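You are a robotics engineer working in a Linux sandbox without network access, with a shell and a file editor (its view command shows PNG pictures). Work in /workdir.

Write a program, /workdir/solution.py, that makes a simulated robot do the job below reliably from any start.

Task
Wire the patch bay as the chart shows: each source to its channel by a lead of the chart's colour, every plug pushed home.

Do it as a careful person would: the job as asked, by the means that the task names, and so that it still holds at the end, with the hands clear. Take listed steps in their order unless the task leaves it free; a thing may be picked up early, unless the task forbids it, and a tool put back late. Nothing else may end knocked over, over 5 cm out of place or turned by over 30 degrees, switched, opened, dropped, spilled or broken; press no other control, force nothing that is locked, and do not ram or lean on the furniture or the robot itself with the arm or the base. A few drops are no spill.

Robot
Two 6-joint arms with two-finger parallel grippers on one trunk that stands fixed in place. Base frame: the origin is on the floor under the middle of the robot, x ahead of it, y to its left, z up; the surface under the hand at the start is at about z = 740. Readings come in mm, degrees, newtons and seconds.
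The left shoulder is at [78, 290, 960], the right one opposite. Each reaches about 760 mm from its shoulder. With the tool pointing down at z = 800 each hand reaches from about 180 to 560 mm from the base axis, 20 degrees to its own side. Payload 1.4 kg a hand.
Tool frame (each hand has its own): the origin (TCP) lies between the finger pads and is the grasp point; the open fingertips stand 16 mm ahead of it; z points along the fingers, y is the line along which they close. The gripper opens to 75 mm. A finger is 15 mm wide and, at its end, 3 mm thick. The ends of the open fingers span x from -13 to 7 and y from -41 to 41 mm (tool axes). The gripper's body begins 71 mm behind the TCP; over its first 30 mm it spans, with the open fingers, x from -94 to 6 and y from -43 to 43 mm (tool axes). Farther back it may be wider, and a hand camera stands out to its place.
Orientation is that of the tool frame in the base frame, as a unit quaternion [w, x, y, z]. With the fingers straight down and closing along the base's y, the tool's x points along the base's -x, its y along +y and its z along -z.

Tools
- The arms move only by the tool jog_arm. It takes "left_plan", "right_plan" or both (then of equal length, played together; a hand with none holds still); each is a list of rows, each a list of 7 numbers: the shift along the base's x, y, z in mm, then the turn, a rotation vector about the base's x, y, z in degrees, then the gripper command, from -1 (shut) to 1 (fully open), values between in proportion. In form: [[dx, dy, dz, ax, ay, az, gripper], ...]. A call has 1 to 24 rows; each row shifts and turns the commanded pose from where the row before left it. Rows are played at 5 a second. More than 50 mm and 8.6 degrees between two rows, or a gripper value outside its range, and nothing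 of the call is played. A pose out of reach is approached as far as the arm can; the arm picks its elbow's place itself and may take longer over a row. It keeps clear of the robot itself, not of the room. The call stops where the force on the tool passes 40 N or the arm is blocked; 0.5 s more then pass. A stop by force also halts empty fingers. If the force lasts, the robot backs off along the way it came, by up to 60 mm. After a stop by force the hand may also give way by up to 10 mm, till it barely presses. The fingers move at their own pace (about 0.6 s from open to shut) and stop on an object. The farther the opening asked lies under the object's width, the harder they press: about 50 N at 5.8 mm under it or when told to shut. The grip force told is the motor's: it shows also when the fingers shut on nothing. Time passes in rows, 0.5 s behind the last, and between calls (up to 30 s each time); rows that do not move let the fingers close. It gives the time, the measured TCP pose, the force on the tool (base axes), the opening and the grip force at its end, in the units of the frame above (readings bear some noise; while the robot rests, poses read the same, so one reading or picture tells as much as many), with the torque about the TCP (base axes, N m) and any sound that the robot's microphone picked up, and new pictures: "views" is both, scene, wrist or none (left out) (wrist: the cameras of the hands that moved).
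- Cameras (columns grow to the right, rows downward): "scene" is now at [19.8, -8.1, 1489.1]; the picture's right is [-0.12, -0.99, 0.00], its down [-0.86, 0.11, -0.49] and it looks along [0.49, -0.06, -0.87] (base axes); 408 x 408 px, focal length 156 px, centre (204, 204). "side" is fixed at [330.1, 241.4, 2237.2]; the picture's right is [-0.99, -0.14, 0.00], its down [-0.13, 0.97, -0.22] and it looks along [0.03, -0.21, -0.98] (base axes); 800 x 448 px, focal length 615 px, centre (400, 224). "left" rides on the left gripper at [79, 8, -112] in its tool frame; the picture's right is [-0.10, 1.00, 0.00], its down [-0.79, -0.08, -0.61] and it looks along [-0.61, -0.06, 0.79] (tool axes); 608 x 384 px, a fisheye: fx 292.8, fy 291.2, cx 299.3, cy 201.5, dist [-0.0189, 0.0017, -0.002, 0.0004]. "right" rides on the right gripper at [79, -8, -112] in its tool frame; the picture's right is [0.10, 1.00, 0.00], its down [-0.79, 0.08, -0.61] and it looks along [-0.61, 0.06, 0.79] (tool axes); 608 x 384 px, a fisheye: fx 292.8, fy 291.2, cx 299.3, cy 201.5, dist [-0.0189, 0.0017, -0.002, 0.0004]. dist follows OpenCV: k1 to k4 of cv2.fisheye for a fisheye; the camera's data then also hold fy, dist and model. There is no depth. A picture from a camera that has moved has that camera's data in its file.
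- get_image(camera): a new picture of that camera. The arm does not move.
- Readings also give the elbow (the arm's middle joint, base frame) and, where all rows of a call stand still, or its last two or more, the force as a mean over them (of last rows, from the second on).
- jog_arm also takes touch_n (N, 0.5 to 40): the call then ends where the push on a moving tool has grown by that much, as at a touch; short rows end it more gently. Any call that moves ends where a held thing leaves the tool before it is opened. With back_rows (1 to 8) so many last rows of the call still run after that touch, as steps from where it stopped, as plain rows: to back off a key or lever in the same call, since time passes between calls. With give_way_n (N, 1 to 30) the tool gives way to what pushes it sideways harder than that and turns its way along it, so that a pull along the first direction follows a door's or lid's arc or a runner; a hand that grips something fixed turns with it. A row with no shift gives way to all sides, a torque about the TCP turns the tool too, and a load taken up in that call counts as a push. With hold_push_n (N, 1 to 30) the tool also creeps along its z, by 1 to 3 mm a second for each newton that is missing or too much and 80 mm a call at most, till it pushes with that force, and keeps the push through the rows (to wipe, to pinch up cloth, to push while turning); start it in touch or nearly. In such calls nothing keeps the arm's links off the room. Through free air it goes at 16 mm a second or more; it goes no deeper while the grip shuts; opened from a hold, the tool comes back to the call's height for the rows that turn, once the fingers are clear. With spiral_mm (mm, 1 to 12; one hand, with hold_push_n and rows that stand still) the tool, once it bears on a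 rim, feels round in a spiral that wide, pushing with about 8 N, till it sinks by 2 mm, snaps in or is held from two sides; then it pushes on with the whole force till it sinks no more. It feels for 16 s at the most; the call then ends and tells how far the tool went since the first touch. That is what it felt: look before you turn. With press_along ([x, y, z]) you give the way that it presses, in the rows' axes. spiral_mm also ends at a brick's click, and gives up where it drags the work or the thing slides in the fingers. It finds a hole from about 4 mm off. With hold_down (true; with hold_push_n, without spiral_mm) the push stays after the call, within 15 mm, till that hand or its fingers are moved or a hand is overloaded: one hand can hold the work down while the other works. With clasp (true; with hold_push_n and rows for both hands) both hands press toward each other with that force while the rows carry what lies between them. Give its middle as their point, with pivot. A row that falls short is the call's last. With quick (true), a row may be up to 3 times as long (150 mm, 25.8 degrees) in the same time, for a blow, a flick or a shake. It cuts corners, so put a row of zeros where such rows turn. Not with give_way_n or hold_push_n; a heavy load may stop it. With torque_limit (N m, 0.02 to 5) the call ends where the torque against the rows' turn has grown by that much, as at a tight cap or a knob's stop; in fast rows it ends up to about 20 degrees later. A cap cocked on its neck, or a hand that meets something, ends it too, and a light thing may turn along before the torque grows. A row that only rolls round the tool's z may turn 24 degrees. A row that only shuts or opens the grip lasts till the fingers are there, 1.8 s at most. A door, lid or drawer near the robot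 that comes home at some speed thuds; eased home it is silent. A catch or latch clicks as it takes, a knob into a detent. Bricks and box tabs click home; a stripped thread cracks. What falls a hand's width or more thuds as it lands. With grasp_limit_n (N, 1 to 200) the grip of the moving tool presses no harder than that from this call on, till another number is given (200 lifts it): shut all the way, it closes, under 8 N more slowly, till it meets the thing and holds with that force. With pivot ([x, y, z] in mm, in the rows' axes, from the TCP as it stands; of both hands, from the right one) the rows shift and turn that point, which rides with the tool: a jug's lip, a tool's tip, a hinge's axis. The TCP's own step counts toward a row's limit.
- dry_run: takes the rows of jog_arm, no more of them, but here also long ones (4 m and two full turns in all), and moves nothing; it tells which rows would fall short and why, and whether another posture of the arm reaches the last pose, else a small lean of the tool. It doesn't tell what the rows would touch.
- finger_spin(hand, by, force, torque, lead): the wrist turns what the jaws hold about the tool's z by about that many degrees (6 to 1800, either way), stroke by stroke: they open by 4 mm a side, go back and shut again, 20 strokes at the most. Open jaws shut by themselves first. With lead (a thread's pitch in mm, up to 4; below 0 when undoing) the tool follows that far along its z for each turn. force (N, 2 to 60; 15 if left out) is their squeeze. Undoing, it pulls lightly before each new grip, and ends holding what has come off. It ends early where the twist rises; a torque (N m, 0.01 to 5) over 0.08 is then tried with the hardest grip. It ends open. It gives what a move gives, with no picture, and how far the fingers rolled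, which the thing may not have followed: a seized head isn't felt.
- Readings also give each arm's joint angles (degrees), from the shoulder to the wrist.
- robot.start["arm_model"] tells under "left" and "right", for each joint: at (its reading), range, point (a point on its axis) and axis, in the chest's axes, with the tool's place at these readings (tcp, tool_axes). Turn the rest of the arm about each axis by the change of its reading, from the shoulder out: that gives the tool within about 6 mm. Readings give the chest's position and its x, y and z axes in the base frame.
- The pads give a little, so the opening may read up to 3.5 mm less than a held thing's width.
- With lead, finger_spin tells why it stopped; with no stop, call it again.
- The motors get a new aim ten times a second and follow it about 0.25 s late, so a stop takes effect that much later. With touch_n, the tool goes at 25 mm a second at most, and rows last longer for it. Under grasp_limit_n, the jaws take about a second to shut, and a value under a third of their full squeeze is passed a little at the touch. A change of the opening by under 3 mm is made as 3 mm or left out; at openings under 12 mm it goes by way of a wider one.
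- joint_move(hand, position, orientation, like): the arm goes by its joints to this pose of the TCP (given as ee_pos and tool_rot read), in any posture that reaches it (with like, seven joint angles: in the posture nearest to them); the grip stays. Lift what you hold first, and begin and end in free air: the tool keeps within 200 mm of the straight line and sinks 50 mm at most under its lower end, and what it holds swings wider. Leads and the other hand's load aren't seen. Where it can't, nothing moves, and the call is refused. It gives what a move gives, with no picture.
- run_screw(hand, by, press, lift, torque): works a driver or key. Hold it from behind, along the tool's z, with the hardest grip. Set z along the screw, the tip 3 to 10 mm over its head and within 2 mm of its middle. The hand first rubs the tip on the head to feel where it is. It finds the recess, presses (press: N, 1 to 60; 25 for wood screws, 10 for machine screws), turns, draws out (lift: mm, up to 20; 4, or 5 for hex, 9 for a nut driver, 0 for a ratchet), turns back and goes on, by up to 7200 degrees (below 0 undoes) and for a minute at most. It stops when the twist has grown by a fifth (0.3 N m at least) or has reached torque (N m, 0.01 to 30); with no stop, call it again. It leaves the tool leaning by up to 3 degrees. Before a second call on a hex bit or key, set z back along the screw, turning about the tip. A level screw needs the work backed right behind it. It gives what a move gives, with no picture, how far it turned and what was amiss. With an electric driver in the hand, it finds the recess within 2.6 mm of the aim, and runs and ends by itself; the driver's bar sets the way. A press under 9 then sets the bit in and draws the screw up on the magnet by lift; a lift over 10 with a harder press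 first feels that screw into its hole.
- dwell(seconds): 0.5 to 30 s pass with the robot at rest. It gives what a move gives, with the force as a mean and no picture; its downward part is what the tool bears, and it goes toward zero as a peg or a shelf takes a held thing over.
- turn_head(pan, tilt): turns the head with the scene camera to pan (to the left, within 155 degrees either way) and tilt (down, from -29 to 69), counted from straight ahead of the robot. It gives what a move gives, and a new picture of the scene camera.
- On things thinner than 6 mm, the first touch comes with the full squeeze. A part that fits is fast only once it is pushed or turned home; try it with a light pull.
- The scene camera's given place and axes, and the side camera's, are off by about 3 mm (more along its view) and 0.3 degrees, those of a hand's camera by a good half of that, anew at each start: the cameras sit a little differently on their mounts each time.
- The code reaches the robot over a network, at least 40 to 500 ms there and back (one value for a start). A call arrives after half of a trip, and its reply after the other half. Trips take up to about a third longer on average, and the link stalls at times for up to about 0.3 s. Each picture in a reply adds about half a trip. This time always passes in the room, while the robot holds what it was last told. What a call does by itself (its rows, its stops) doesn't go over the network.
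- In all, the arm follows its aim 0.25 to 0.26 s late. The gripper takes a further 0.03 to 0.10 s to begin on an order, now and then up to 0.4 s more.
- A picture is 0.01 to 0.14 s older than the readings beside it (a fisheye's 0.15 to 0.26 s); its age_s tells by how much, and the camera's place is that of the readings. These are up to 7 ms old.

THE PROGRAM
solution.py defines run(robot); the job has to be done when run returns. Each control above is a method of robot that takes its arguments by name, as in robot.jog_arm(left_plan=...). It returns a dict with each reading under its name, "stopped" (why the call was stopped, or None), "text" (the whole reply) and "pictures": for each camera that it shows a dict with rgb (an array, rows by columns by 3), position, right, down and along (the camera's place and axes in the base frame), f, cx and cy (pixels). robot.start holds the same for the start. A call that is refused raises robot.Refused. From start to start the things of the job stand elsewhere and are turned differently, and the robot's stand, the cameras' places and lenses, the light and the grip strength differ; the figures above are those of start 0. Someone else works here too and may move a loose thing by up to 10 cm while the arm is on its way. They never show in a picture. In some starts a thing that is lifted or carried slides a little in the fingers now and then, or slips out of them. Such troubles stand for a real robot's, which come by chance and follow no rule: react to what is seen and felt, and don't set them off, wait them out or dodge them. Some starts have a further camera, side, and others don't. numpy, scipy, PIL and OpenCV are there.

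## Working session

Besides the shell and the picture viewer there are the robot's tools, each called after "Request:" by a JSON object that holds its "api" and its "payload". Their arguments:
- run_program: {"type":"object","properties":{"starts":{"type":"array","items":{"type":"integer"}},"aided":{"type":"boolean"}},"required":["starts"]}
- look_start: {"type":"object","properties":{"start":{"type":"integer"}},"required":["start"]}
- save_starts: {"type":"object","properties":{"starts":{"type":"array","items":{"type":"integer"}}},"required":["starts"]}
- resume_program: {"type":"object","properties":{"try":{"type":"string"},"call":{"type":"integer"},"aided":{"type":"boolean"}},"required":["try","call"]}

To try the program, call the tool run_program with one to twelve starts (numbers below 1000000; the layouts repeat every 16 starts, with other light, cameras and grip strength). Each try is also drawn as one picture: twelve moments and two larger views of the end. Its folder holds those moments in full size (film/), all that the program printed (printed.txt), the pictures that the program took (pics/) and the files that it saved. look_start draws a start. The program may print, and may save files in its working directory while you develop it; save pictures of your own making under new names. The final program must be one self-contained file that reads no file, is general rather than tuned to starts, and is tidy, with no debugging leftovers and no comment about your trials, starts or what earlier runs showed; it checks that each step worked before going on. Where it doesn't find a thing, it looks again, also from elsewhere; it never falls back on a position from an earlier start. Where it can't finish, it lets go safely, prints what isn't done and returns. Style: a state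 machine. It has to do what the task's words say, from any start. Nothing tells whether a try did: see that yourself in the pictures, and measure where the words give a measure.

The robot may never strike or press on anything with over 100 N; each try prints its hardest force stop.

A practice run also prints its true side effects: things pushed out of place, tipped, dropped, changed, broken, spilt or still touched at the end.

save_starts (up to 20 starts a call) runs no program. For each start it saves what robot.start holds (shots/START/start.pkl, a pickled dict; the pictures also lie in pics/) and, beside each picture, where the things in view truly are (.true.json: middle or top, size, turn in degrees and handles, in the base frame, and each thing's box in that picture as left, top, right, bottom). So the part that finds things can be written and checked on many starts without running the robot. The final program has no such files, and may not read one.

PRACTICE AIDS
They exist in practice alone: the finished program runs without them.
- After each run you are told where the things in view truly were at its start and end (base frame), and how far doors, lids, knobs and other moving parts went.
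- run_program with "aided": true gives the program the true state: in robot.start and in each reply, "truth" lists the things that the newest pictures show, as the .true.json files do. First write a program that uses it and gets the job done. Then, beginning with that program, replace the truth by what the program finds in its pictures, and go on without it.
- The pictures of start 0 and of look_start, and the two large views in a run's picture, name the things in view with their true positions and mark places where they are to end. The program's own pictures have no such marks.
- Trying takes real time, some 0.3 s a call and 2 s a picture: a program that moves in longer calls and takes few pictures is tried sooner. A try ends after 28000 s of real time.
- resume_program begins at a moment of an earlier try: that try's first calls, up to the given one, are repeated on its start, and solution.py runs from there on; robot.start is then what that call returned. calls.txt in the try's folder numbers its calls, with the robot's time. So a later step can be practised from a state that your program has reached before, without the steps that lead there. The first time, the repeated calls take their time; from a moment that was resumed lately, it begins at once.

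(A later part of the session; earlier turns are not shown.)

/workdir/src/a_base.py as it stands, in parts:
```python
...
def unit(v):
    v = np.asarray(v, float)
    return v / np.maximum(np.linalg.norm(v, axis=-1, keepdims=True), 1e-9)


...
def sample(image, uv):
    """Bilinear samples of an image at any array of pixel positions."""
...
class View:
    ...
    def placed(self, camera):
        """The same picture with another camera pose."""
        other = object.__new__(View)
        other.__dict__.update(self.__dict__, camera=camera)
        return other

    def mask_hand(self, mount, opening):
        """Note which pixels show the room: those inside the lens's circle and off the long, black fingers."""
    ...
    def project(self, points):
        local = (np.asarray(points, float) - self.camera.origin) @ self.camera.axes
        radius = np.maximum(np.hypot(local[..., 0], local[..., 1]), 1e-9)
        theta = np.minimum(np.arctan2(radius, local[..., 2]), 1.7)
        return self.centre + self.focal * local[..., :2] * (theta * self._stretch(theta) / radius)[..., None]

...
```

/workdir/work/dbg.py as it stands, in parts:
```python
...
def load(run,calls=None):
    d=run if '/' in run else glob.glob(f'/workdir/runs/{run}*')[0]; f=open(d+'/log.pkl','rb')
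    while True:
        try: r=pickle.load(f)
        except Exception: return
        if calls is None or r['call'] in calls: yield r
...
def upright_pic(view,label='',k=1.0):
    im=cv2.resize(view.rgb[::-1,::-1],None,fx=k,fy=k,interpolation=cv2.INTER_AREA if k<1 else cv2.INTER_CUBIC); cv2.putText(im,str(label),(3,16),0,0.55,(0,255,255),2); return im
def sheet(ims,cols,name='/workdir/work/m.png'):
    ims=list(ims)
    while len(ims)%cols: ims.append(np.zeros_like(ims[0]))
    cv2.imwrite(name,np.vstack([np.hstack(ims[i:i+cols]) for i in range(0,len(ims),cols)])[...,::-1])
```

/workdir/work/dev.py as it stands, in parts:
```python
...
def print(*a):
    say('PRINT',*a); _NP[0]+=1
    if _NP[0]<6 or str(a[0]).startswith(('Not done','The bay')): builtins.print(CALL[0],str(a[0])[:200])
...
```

View /workdir/work/m.png

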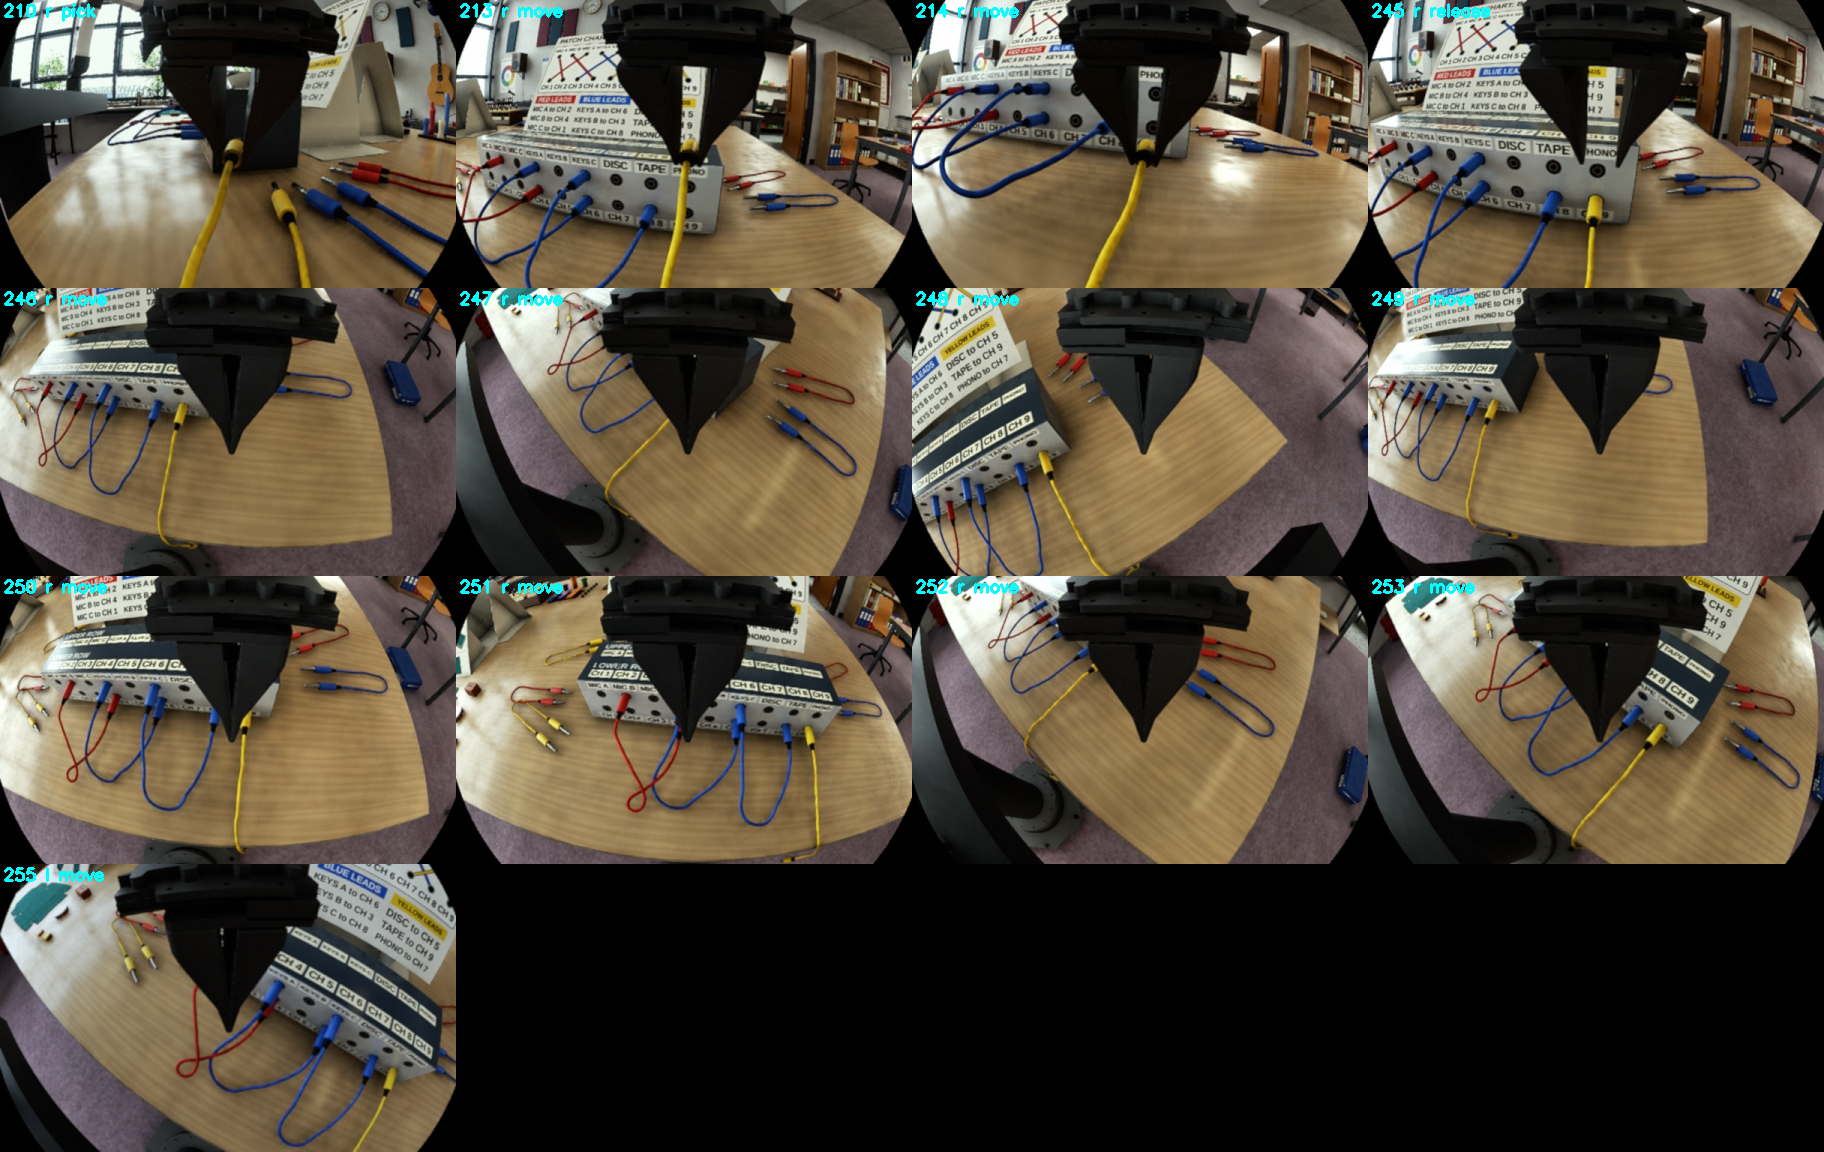

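```bash
cd /workdir && sed -n '/^\[356 /,/^\[386 /p' runs/020_start11/out.txt | cut -c1-200 | grep -v "LEADS\|STATE"; sed -n '/^\[258 /,/^\[280 /p' runs/020_start12/out.txt | cut -c1-250 | grep -v STATE;  timeout 200 python3 - <<'E'
exec(open('/workdir/work/dbg.py').read())
ims=[]
for run,calls in (('020_start11',range(357,387)),('020_start12',list(range(259,282))+[303,304,309])):
    for r in load(run,set(calls)):
        if r['kind']=='call' and r['view'] is not None: ims.append(upright_pic(r['view'],'%s %d %s'%(run[9:],r['call'],'/'.join(r['who'][:3])),0.7))
sheet(ims[:20],4)
E
```

```text
[356 1009s]   l check_state/release/follow [ 397.6 -190.8  858. ] [-4.6 40.9 -1.3] lag [ 0.4 -1.2 -1.1  1.7  1.5  0.1] F [4.11, -7.09, -0.81] w 21.2 PIC  
[356 1009s] DEPTH 13 29.88719346904867
[357 1013s]   l look_from/travel/move/follow [338.6  26.4 937.6] [ 0.4 -1.  -0. ] lag [-0.4 -1.5  0.3  0.9  0.  -1.3] F [4.76, -4.81, 1.38] w 0.0 PIC  
[357 1013s] MATE L5 True expected [-120.  200.] ['(-126,122,66)']
[357 1013s] MOVE U7r+0 right yellow  from (-126,122,66) grip (42.0, 0, 0) cost 3.0  cpu 0.0
[358 1017s]   l step_aside/travel/move/follow [ 297.7  478.3 1007.1] [15.4 13.5 -1.2] lag [-0.2  0.8 -1.3  0.4 -0.  -1.2] F [-2.2, -3.6, -3.1] w 0.0   
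[359 1022s]   r pick/travel/move/follow [335.3 -53.9 802.5] [61.  42.1  1.1] lag [ 1.   0.5  1.3 -1.3  0.6 -0.2] F [0.34, -0.21, 2.63] w 28.1 PIC  
[360 1024s]   r pick_state/pick/settle [327.6 -52.9 779.4] [58.3 43.1  0.5] lag [ 0.8  1.   1.6 -0.8  0.6 -0.2] F [0.1, 0.3, 4.7] w 28.1   
[361 1026s]   r pick_state/pick/move/follow [336.7 -48.2 770.1] [57.8 46.5 -2.8] lag [0.8 1.5 1.7 2.3 0.6 1.6] F [1.9, -1.3, 4.8] w 28.1   
[362 1027s]   r pick_state/pick/press [337.7 -49.2 769.8] [57.1 46.6 -2.4] lag [0.3 1.4 1.8 1.3 0.3 0.1] F [0.6, 0.4, 5.0] w 28.1   
[363 1029s]   r pick_state/pick/grip [343.5 -48.  773.1] [56.4 47.7 -3.7] lag [ 0.2  1.4  1.9  2.6 -0.1  0.2] F [0.59, 0.0, 4.19] w 0.0   
[364 1031s]   r pick_state/pick/grip [339.7 -47.2 772.2] [58.1 47.7 -2.8] lag [0.5 1.3 1.7 2.4 1.1 0.4] F [0.18, -0.06, 4.22] w 28.1   
[364 1031s] PRINT PICK: the fingers didn't close on the yellow plug alone
[365 1032s]   r recover_state/relax [338.6 -45.2 772.6] [57.1 48.  -1. ] lag [ 0.2  0.   0.2  0.2  0.6 -0.1] F [-3.1, -1.1, 1.1] w 28.1   
[366 1034s]   r recover_state/relax [337.6 -47.1 770.9] [57.9 47.2 -1.6] lag [ 0.1  0.   0.1 -0.3  0.2  0.1] F [-1.9, -0.8, 0.1] w 28.1   
[367 1035s]   r recover_state/grip [338.5 -46.2 771.8] [57.3 47.7 -1.4] lag [ 0.  -0.   0.   0.   0.1 -0. ] F [-1.88, -0.8, 1.04] w 28.1   
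[368 1037s]   r recover_state/follow [340.3 -45.2 859.5] [57.8 47.8 -1.7] lag [ 0.3 -1.6 -0.3  1.6  1.3  0.8] F [-0.3, -0.4, -2.8] w 28.1   
[369 1041s]   r look_from/travel/move/follow [348.7 -41.7 934.6] [ 1.  -4.7 -0.6] lag [-0.4  0.6  0.7  0.4 -0.7  0.7] F [-6.2, -4.24, -1.79] w 0.0 PIC  
[369 1041s] MATE L5 True expected [-123.   130.8] ['(-125,135,69)']
[369 1041s] MOVE U7r+0 right yellow  from (-125,135,69) grip (42.0, 0, -10) cost 3.8  cpu 0.1
[370 1047s]   r pick/travel/move/follow [332.4 -42.7 798.2] [54.7 41.2 -0. ] lag [-0.1  0.6  1.5 -1.3  0.  -0.1] F [-0.08, 0.72, 2.52] w 32.0 PIC  
[371 1049s]   r pick_state/pick/settle [321.4 -52.4 772.2] [51.1 41.5 -0.5] lag [ 0.4  1.   1.3 -1.  -0.2  1.1] F [1.2, -0.4, 2.9] w 32.0   
[372 1050s]   r pick_state/pick/move/follow [327.6 -42.7 762.6] [51.1 43.4  0.2] lag [ 0.6  1.2  0.1 -0.7 -0.   1.2] F [-1.4, -2.9, 2.6] w 32.0   
[373 1052s]   r pick_state/pick/press [329.4 -40.5 763.9] [51.2 44.5  0.3] lag [0.5 1.2 1.3 1.1 0.7 1. ] F [1.5, -0.5, 4.2] w 32.2   
[374 1053s]   r pick_state/pick/grip [337.8 -37.1 769.9] [50.5 46.8 -0.9] lag [0.5 1.3 1.3 3.4 0.1 1.1] F [0.57, -0.29, 4.72] w 2.5   
[375 1055s]   r pick_state/pick/grip [326.6 -44.3 759.3] [51.  43.6  0.2] lag [0.5 0.7 0.9 1.2 0.4 1.1] F [0.38, -0.64, 2.45] w 31.5   
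[375 1055s] PRINT PICK: the fingers didn't close on the yellow plug alone
[376 1056s]   r recover_state/relax [325.9 -46.  757.8] [49.7 43.1  0.8] lag [ 0.1 -0.   0.   0.1  0.   0. ] F [-1.3, -1.2, 0.4] w 31.5   
[377 1057s]   r recover_state/relax [325.6 -47.  757.1] [49.4 42.8  1.1] lag [ 0.1 -0.   0.1 -0.1  0.  -0. ] F [-0.9, -0.2, 0.8] w 31.5   
[378 1059s]   r recover_state/grip [325.6 -47.  757.1] [49.4 42.8  1.1] lag [ 0.1 -0.   0.1 -0.1  0.  -0. ] F [-1.51, -0.77, 0.69] w 31.5   
[379 1061s]   r recover_state/follow [324.  -43.1 860.2] [50.2 42.9  2.3] lag [ 0.5 -1.5 -0.3  1.5  0.2  0.9] F [-0.4, -0.2, -2.6] w 31.5   
[380 1065s]   r look_from/travel/move/follow [350.6 -27.3 935.4] [-0.1 -4.8 -0.2] lag [-0.3  0.7  0.5  0.5 -0.5  0.7] F [-6.65, -4.32, -2.24] w 0.0 PIC  
[380 1065s] MATE L5 True expected [-121.9  144.2] ['(-106,151,66)']
[380 1065s] MOVE U7r+0 right yellow  from (-106,151,66) grip (42.0, 0, 10) cost 1.6  cpu 0.0
[381 1071s]   r pick/travel/move/follow [353.8 -25.  801.7] [71.6 42.4  0.8] lag [-0.1  0.6  1.8 -1.6  0.3 -0.2] F [-0.27, 0.44, 2.58] w 32.0 PIC  
[382 1073s]   r pick_state/pick/settle [342.8 -28.8 774.7] [67.4 42.3  1.3] lag [ 0.5  0.8  1.7 -1.5  0.3  1.1] F [0.9, -0.2, 3.0] w 32.0   
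[383 1075s]   r pick_state/pick/move/follow [342.9 -31.2 757.5] [66.6 42.3  0.6] lag [ 0.5  0.9  1.3 -1.1  1.4  0.7] F [1.1, 0.7, 3.4] w 32.0   
[384 1076s]   r pick_state/pick/press [344.5 -29.6 758.3] [65.7 43.   0.9] lag [0.6 1.2 2.  0.1 1.3 0. ] F [-0.9, 0.5, 5.0] w 32.0   
[385 1077s]   r pick_state/pick/grip [344.6 -30.2 758.1] [66.2 42.8  0.6] lag [0.6 1.1 2.  0.  1.3 0.1] F [0.47, -0.1, 4.3] w 12.2   
[386 1079s]   r pick_state/pick/follow [349.4 -22.6 801.5] [66.7 41.3  0.6] lag [ 0.7 -1.9  0.1  0.5  1.3 -0.3] F [-0.21, -0.61, -3.9] w 12.2 PIC  
[258 754s]   l check_state/release/follow [400.8  23.9 857.7] [-7.3 37.2  1. ] lag [ 0.5 -1.7 -0.6  0.7  1.   0.7] F [0.73, 0.65, -3.17] w 21.1 PIC  
[258 754s] DEPTH 12 30.538806391707794
[258 754s] MOVE L6r+47 right blue  from (88,-297,96) grip (42.0, 0, -10) cost 0.1 land (-120,-243,-61) cpu 1.0
[259 760s]   l step_aside/travel/move/follow [ 301.3  480.9 1008.1] [15.4 14.9  0.1] lag [-0.6  0.7 -1.1  1.3 -1.1 -0.9] F [-3.2, -3.6, -3.6] w 21.1   
[260 764s]   r pick/travel/move/follow [ 384.4 -367.7  926.8] [58.  34.9  0.8] lag [ 0.3  1.  -0.7  0.5 -1.4 -1.8] F [-4.2, 0.7, -2.6] w 32.0   
[261 767s]   r pick/travel/move/follow [ 505.4 -332.3  802.3] [80.7 41.8  0. ] lag [ 0.4  1.4  0.8 -1.2 -0.9  0.8] F [-0.21, -0.78, 2.0] w 32.0 PIC  
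[262 769s]   r pick_state/pick/settle [ 496.5 -347.   768.2] [79.2 41.7  0.2] lag [-0.4  1.5  0.6 -1.3 -1.   0.8] F [-0.8, 0.6, 2.4] w 32.0   
[263 770s]   r pick_state/pick/move/follow [ 493.4 -343.5  752. ] [79.1 42.   0.7] lag [ 0.5  1.7  0.3 -1.6 -1.  -1.2] F [-1.0, -2.6, 3.8] w 32.2   
[264 772s]   r pick_state/pick/press [ 496.1 -342.6  753.3] [80.6 43.  -1. ] lag [-0.1  2.   1.  -1.5  1.5  0.5] F [1.7, -1.8, 4.6] w 32.0   
[265 773s]   r pick_state/pick/grip [ 492.8 -342.1  752.8] [80.  43.1  0.1] lag [-0.   2.   0.8 -2.   1.5  0.2] F [0.07, -0.49, 5.18] w 12.2   
[266 775s]   r pick_state/pick/follow [ 494.9 -334.   796.8] [79.3 42.1  1.3] lag [ 0.5 -1.7 -0.6 -0.   0.9  0.8] F [-0.19, -0.71, -2.99] w 12.2 PIC  
[266 775s] PICKED blue [ 504.6 -327.   747. ] 91 (42.0, 0, -10) w 12.2 [ 8.6  1.1 -0.7] pitch -0.5 yaw -1.2 q 0.56 bite 6.7
[266 775s] PRINT PICK: the blue plug sits badly in the fingers
[267 777s]   r recover_state/relax [ 494.3 -335.6  796.2] [78.  41.4  2.2] lag [ 0.1  0.  -0.1  0.1 -0.  -0.1] F [1.3, 0.0, -1.1] w 12.2   
[268 778s]   r recover_state/relax [ 493.7 -335.7  796.2] [78.5 41.5  2. ] lag [ 0.1 -0.   0.1 -0.1 -0.   0.1] F [1.2, 0.0, -0.5] w 12.2   
[269 782s]   r shift_state/bring/move/follow [ 540.8 -417.1  805. ] [75.4 42.6  0.7] lag [-0.4  1.1 -0.1 -0.3 -1.2 -0.4] F [-7.7, 5.8, -0.1] w 12.2   
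[270 784s]   r shift_state/put_down/move/follow [ 550.8 -417.   765.9] [73.8 44.8 -1.2] lag [-0.1  2.1  1.4 -1.3  0.3  0.3] F [1.2, -1.4, 6.2] w 12.1   
[271 784s]   r shift_state/put_down [ 551.5 -416.2  765.8] [72.8 45.7 -0.9] lag [ 0.1  0.1 -0.4  0.1  0.8  0. ] F [-2.3, 1.0, 1.0] w 12.1   
[272 786s]   r shift_state/put_down/grip [ 551.4 -416.1  765.4] [73.1 45.3 -1. ] lag [-0.   0.1 -0.3  0.   0.5  0.1] F [0.3, -0.41, -0.08] w 26.2   
[273 788s]   r shift_state/put_down/follow [ 544.  -417.   801.5] [75.1 42.9  0.1] lag [ 0.5 -1.7 -0.4  0.3  1.1 -0.6] F [-0.4, -0.5, -2.3] w 26.2   
[274 791s]   r look_from/travel/move/follow [ 412.4 -431.9  930.5] [40.9 28.1 -0.5] lag [ 0.5 -1.1 -0.9 -1.3  1.7  2.3] F [0.2, -0.5, -3.0] w 0.0   
[275 794s]   r look_from/travel/move/follow [ 483.  -448.4  955.1] [-0.3 10.  -0. ] lag [ 0.4  1.3 -0.6  0.3  0.8  0.6] F [-7.59, 2.08, -2.17] w 0.0 PIC  
[275 794s] LEADS y(348,626,-55) r(491,280,-85)/(531,283,-84) y(432,266,-94)/(392,263,-91) b(356,244,-87)/(316,239,-86) y(430,-331,92)/(469,-330,92) b(567,-395,76)
[276 797s]   r look_from/travel/move/follow [ 495.5 -394.2  950.3] [-0.3 10.  -0.1] lag [ 0.5 -1.1 -0.  -0.6  0.7  0.6] F [7.31, -2.11, 2.17] w 0.0 PIC  
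[276 797s] LEADS y(348,626,-55) r(491,280,-85)/(531,283,-84) y(432,266,-94)/(392,263,-91) b(356,244,-87)/(316,239,-86) y(430,-331,92)/(469,-330,92)
[277 801s]   r look_from/travel/move/follow [ 482.1 -440.8  962.9] [35.2 15.1  0.3] lag [-0.3 -1.3 -0.9  0.4 -0.8 -0.6] F [1.34, 0.33, -2.08] w 0.0 PIC  
[277 801s] LEADS y(348,626,-55) r(491,280,-85)/(531,283,-84) y(432,266,-94)/(392,263,-91) b(356,244,-87)/(316,239,-86) y(430,-331,92)/(469,-330,92)
[278 807s]   r look_from/travel/move/follow [334.4 -80.4 931. ] [34.7 -4.9  0.4] lag [ 0.1  1.7 -1.9  1.1 -0.6  0.3] F [-4.59, -4.25, -1.58] w 0.0 PIC  
[278 807s] LEADS y(348,626,-55) r(491,280,-85)/(531,283,-84) y(432,266,-94)/(392,263,-91) b(356,244,-87)/(316,239,-86) y(430,-331,92)/(469,-330,92) r(318,181,-151) b(565,-385,95)
[279 811s]   r look_from/travel/move/follow [ 307.8 -310.2  926. ] [35.  -9.3 -0.3] lag [-0.4 -0.9  0.6 -0.7  0.9 -0.8] F [4.3, 1.1, 0.67] w 0.0 PIC  
[279 811s] LEADS y(348,626,-55) r(491,280,-85)/(531,283,-84) y(432,266,-94)/(392,263,-91) b(356,244,-87)/(316,239,-86) r(318,181,-151) y(463,-329,88)/(423,-328,88) b(544,-393,95) b(555,-419,-123)
[280 815s]   r look_from/travel/move/follow [ 438.8 -353.2  931.9] [34.6 -4.6  0.2] lag [ 0.3  1.7 -1.5  0.9 -0.6  0.4] F [-6.92, -0.58, -1.82] w 0.0 PIC  
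```

View /workdir/work/m.png

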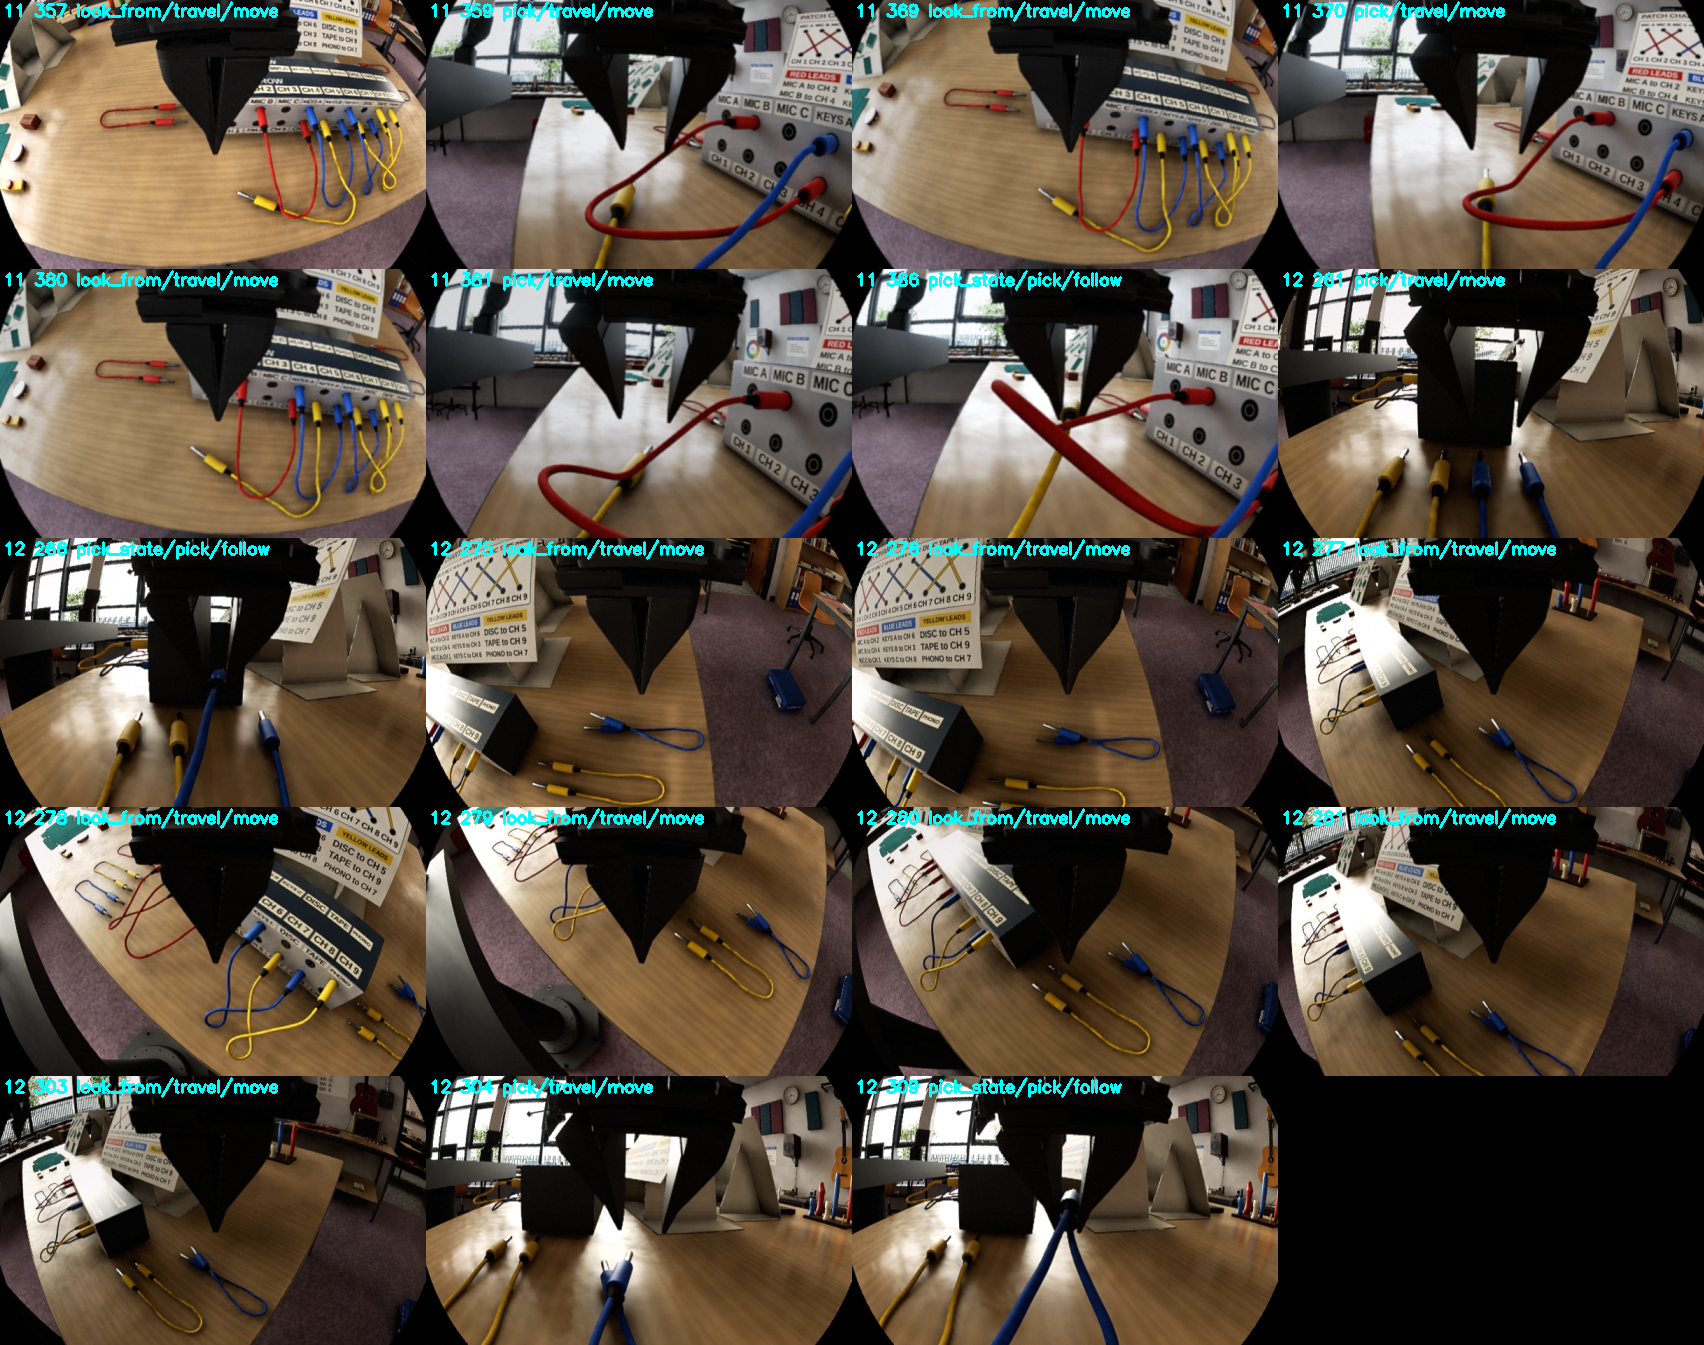

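```bash
cd /workdir && for s in 0 7 11; do echo start $s; awk '/STATE inspect_state/{f=1} f&&/DEPTH/&&!/None/{a[$4]=a[$4] sprintf(" %.1f",$5)} !f&&/DEPTH/&&!/None/{b[$4]=sprintf("%.1f",$5)} END{for(j=0;j<18;j++) print j, b[j], "|", a[j]}' runs/020_start$s/out.txt | paste - - | column -t -s$'\t'; done; sed -n '/^\[245 /,/^\[257 /p' runs/020_start0/out.txt | cut -c1-380 | grep -v "STATE\|LEADS"; cat runs/020_start0/printed.txt | cut -c1-300 | tail -5
```

```text
start 0
start 7
start 11
[245 740s]   r view_jack/travel/move/follow [ 368.9 -257.4  904.4] [-2.3 43.6  0.3] lag [0.9 0.6 0.7 0.2 1.3 1.6] F [-0.02, -1.38, 2.23] w 21.1 PIC  
[245 740s] DEPTH 8 29.88882436489547
[245 740s] MOVE U2r+0 right red  from (154,-326,89) grip (42.0, -7, -20) cost 1.0 land (-135,26,-60) cpu 0.6
[246 745s]   r pick/travel/move/follow [ 437.7 -430.   906.5] [64.9 42.  -7. ] lag [-0.1 -0.4  1.7  0.2 -0.3 -1.2] F [-3.7, 3.3, -0.7] w 36.2   
[247 749s]   r pick/travel/move/follow [ 607.7 -425.9  802.6] [67.3 42.9 -6.7] lag [ 0.7 -2.9  8.3 -5.4  1.8  1.7] F [0.7, -1.37, 1.05] w 36.2 PIC  
[247 749s] PRINT PICK: the right arm can't reach [ 610. -428.  776.]
[248 750s]   r recover_state/relax [ 604.4 -425.5  791.5] [67.2 42.5 -4.9] lag [ 0.1 -3.   3.9 -2.6  0.1  0.3] F [-1.7, 0.8, 1.1] w 36.2   
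[249 752s]   r recover_state/relax [ 600.9 -422.6  778.8] [67.5 42.7 -3. ] lag [-0.  -4.3  5.9 -3.7  0.1  0.3] F [-4.9, 2.1, 1.1] w 36.2   
[250 753s]   r recover_state/grip [ 601.3 -422.8  780.4] [67.5 42.7 -3.1] lag [-0.  -5.1  7.9 -4.9  0.1  0.3] F [-4.11, 2.08, 1.45] w 36.2   
[251 754s]   r recover_state/follow [ 600.6 -420.3  769.6] [68.  43.2 -2.6] lag [ 0.4 -2.4  3.4 -1.8  1.   0.9] F [-3.0, 1.1, 2.2] w 36.2   ["right hand out of reach, approached as far as the arm can: row 1 (row 1: the arm can't take that pose from this posture; short by 9.0 mm and 1.0 degrees)"]
[251 754s] PRINT RECOVER: the right arm: the arm can't take that pose from this posture
[252 756s]   r recover_state/relax [ 597.1 -422.3  761. ] [68.2 42.9 -2. ] lag [ 0.3 -2.2  2.7 -1.6  0.1  0.7] F [-2.6, 0.0, 2.7] w 36.2   
[253 757s]   r recover_state/relax [ 602.8 -422.1  764.2] [68.6 44.1 -3.7] lag [ 0.1  0.8 -1.6  1.   0.8  0.6] F [0.9, 0.4, 3.6] w 36.2   
[254 758s]   r recover_state/grip [ 602.8 -422.1  764.2] [68.6 44.1 -3.7] lag [ 0.1  0.8 -1.6  1.   0.8  0.6] F [0.67, -0.05, 3.64] w 36.2   
[255 759s]   r recover_state/follow [ 602.5 -420.8  763.1] [68.5 44.2 -3.6] lag [ 0.3  2.2 -3.7  1.4  0.8  0.5] F [-2.9, -0.6, 5.0] w 36.2   ["right hand out of reach, approached as far as the arm can: row 1 (row 1: the arm can't take that pose from this posture; short by 7.0 mm and 0.0 degrees)"]
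[255 759s] PRINT RECOVER: the right arm: the arm can't take that pose from this posture
[256 761s]   r recover_state/relax [ 601.5 -419.8  762.3] [68.3 46.3 -3.4] lag [ 0.5 -0.1 -0.4  0.2  2.2  0.5] F [2.8, -3.2, 5.4] w 36.2   
[257 762s]   r recover_state/relax [ 601.7 -420.3  763.9] [68.8 47.  -4. ] lag [ 0.3  0.6 -1.4  0.4  0.7  0.9] F [-2.1, 0.3, 3.9] w 36.2   
247 PICK: the right arm can't reach [ 610. -428.  776.]
251 RECOVER: the right arm: the arm can't take that pose from this posture
255 RECOVER: the right arm: the arm can't take that pose from this posture
393 SEAT: the right arm: the arm would meet the other arm
662 The bay is wired as the chart shows.bash: column: command not found
bash: column: command not found
bash: column: command not found
```

```bash
cd /workdir && cat > work/t56.py <<'E'
exec(open('/workdir/work/dbg.py').read())
ims=[]; allr=[]
for d in sorted(glob.glob('/workdir/runs/020_*')+glob.glob('/workdir/runs/019_*')):
    res=collections.defaultdict(list)
    for r in load(d):
        if r['call']>24: break
        if r['kind']=='call' and r['view'] is not None and r['width']<2:
            v=r['view']; v.mask_hand(r['mount'],r['width']); tv=v.placed(r['mount'])
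            tip=np.array([5.,0,15]); u0=tv.project(tip)
            # rectified window in plane through tip, square to the ray
            ray=unit(tip-r['mount'].origin); e1=unit(np.array([0,1.,0])-ray*ray[1]); e2=np.cross(ray,e1); e2*=np.sign(e2[2])
            a,b=np.meshgrid(np.arange(-16,16.01,.25),np.arange(-20,12.01,.25))
            w=sample(v.rgb.max(-1).astype(np.float32),tv.project(tip+a[...,None]*e1+b[...,None]*e2))
            lo,hi=np.percentile(w,10),np.percentile(w,75)
            dark=(w<(lo+hi)/2).astype(np.uint8); dark=cv2.morphologyEx(cv2.morphologyEx(dark,cv2.MORPH_CLOSE,np.ones((1,7))),cv2.MORPH_OPEN,np.ones((9,9)))
            n,lab=cv2.connectedComponents(dark); m=lab==lab[8,64]
            end=b[m].max(); side=a[m&(b>end-8)].mean()
            res[r['hand']].append((side,end))
            if len(res[r['hand']])==1: ims.append(np.dstack([np.clip(w,0,255).astype(np.uint8)]*3))
    for h in res:
        x=np.array(res[h]); print(d[-11:],h,len(x),'med',np.median(x,0),'all',np.round(x[:7],1).T.tolist()); allr.append([h=='left',*np.median(x,0)])
allr=np.array(allr)
for k in (0,1): print(k,allr[allr[:,0]==k].mean(0),allr[allr[:,0]==k].std(0))
sheet(ims,8)
E
timeout 300 python3 work/t56.py
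```

```text
/019_start0 right 11 med [-0.16  0.5 ] all [[0.0, -0.0, -1.7, -0.2, -0.2, -0.3, -0.1], [2.2, 0.2, 0.5, 0.2, 0.2, 1.2, 0.5]]
/019_start0 left 8 med [-1.91 -1.  ] all [[-0.5, -6.3, 11.2, -2.0, -2.0, -1.9, -1.9], [1.2, 0.5, 12.0, -1.2, -1.0, -1.0, -1.2]]
019_start11 right 12 med [-0.48 -2.62] all [[-4.3, -0.5, -0.4, -0.1, -0.6, -0.4, -0.6], [1.5, -2.8, -2.5, -1.0, -0.8, -2.5, -2.8]]
019_start11 left 8 med [0.44 0.  ] all [[4.9, -2.8, 11.1, 0.5, 0.3, 0.4, 0.5], [4.0, 0.5, 12.0, 0.0, 0.0, -0.2, 0.0]]
/019_start3 right 10 med [1.34 0.75] all [[0.3, -0.0, 1.4, 1.8, 1.4, 1.4, 1.3], [1.0, 0.8, 0.5, 1.2, 0.5, 0.5, 0.8]]
/019_start3 left 8 med [-0.72  2.88] all [[0.2, -4.1, -2.3, -1.8, -0.8, -0.7, -0.7], [5.5, 3.0, 3.0, 5.5, 2.8, 2.8, 2.8]]
/020_start0 right 11 med [-0.1  0.5] all [[0.0, -0.0, -4.6, -0.1, -0.1, -0.2, -0.1], [3.0, 0.2, 0.2, 0.2, 0.2, 1.0, 0.5]]
/020_start0 left 8 med [-1.94 -1.  ] all [[-0.2, -6.4, 10.6, -2.2, -3.7, -1.9, -1.9], [1.8, 0.0, 12.0, -1.2, -1.0, -1.0, -1.0]]
020_start11 right 12 med [-0.48 -2.62] all [[-4.0, -0.5, -0.4, -0.0, -0.5, -0.4, -0.5], [1.2, -2.5, -2.5, -1.5, -2.8, -2.8, -2.5]]
020_start11 left 7 med [0.48 0.  ] all [[5.2, -2.6, 8.5, 0.4, 0.4, 0.5, 0.5], [4.5, 0.5, 9.5, 0.0, 0.0, -0.2, 0.0]]
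020_start12 right 10 med [1.19 0.62] all [[0.0, 0.1, 1.3, 2.4, -1.0, 0.8, 1.2], [0.5, 0.5, 0.8, 0.5, 3.2, 0.8, 0.5]]
020_start12 left 8 med [-0.07  2.25] all [[1.2, 1.6, 10.8, -0.2, -0.2, -1.7, -0.1], [3.0, 2.2, 12.0, 1.8, 2.0, 2.2, 2.2]]
/020_start3 right 11 med [1.45 0.5 ] all [[0.2, -0.5, 1.8, 0.3, 1.8, 1.4, 1.6], [1.2, 0.8, 0.2, 6.5, 1.0, 0.5, 0.5]]
/020_start3 left 8 med [-0.63  2.88] all [[0.2, -4.4, -1.8, -0.8, -0.6, -0.6, -0.6], [6.0, 3.2, 3.2, 3.0, 2.8, 2.8, 2.8]]
/020_start5 right 10 med [1.57 1.25] all [[0.2, 1.4, 1.6, 2.0, 1.7, 1.9, 1.5], [1.0, 1.2, 1.0, 1.8, 1.5, 1.2, 1.2]]
/020_start5 left 8 med [-0.27 -0.75] all [[-3.9, -5.8, -0.3, -0.1, -0.3, 0.9, -0.3], [-0.8, 4.8, -0.8, -0.5, -0.8, 1.2, -0.8]]
/020_start7 right 10 med [0.2 0. ] all [[0.0, 2.5, 0.2, 0.2, 0.2, 0.3, 0.2], [2.2, 0.0, 0.2, 0.0, 0.8, 0.0, 0.0]]
/020_start7 left 9 med [1.94 1.75] all [[6.8, -2.1, 5.9, 2.3, 1.9, 1.9, 1.9], [4.2, 1.8, 2.8, 1.5, 1.8, 5.5, 1.8]]
0 [ 0.    0.5  -0.12] [0.   0.82 1.37]
1 [ 1.   -0.3   0.78] [0.   1.15 1.56]
```

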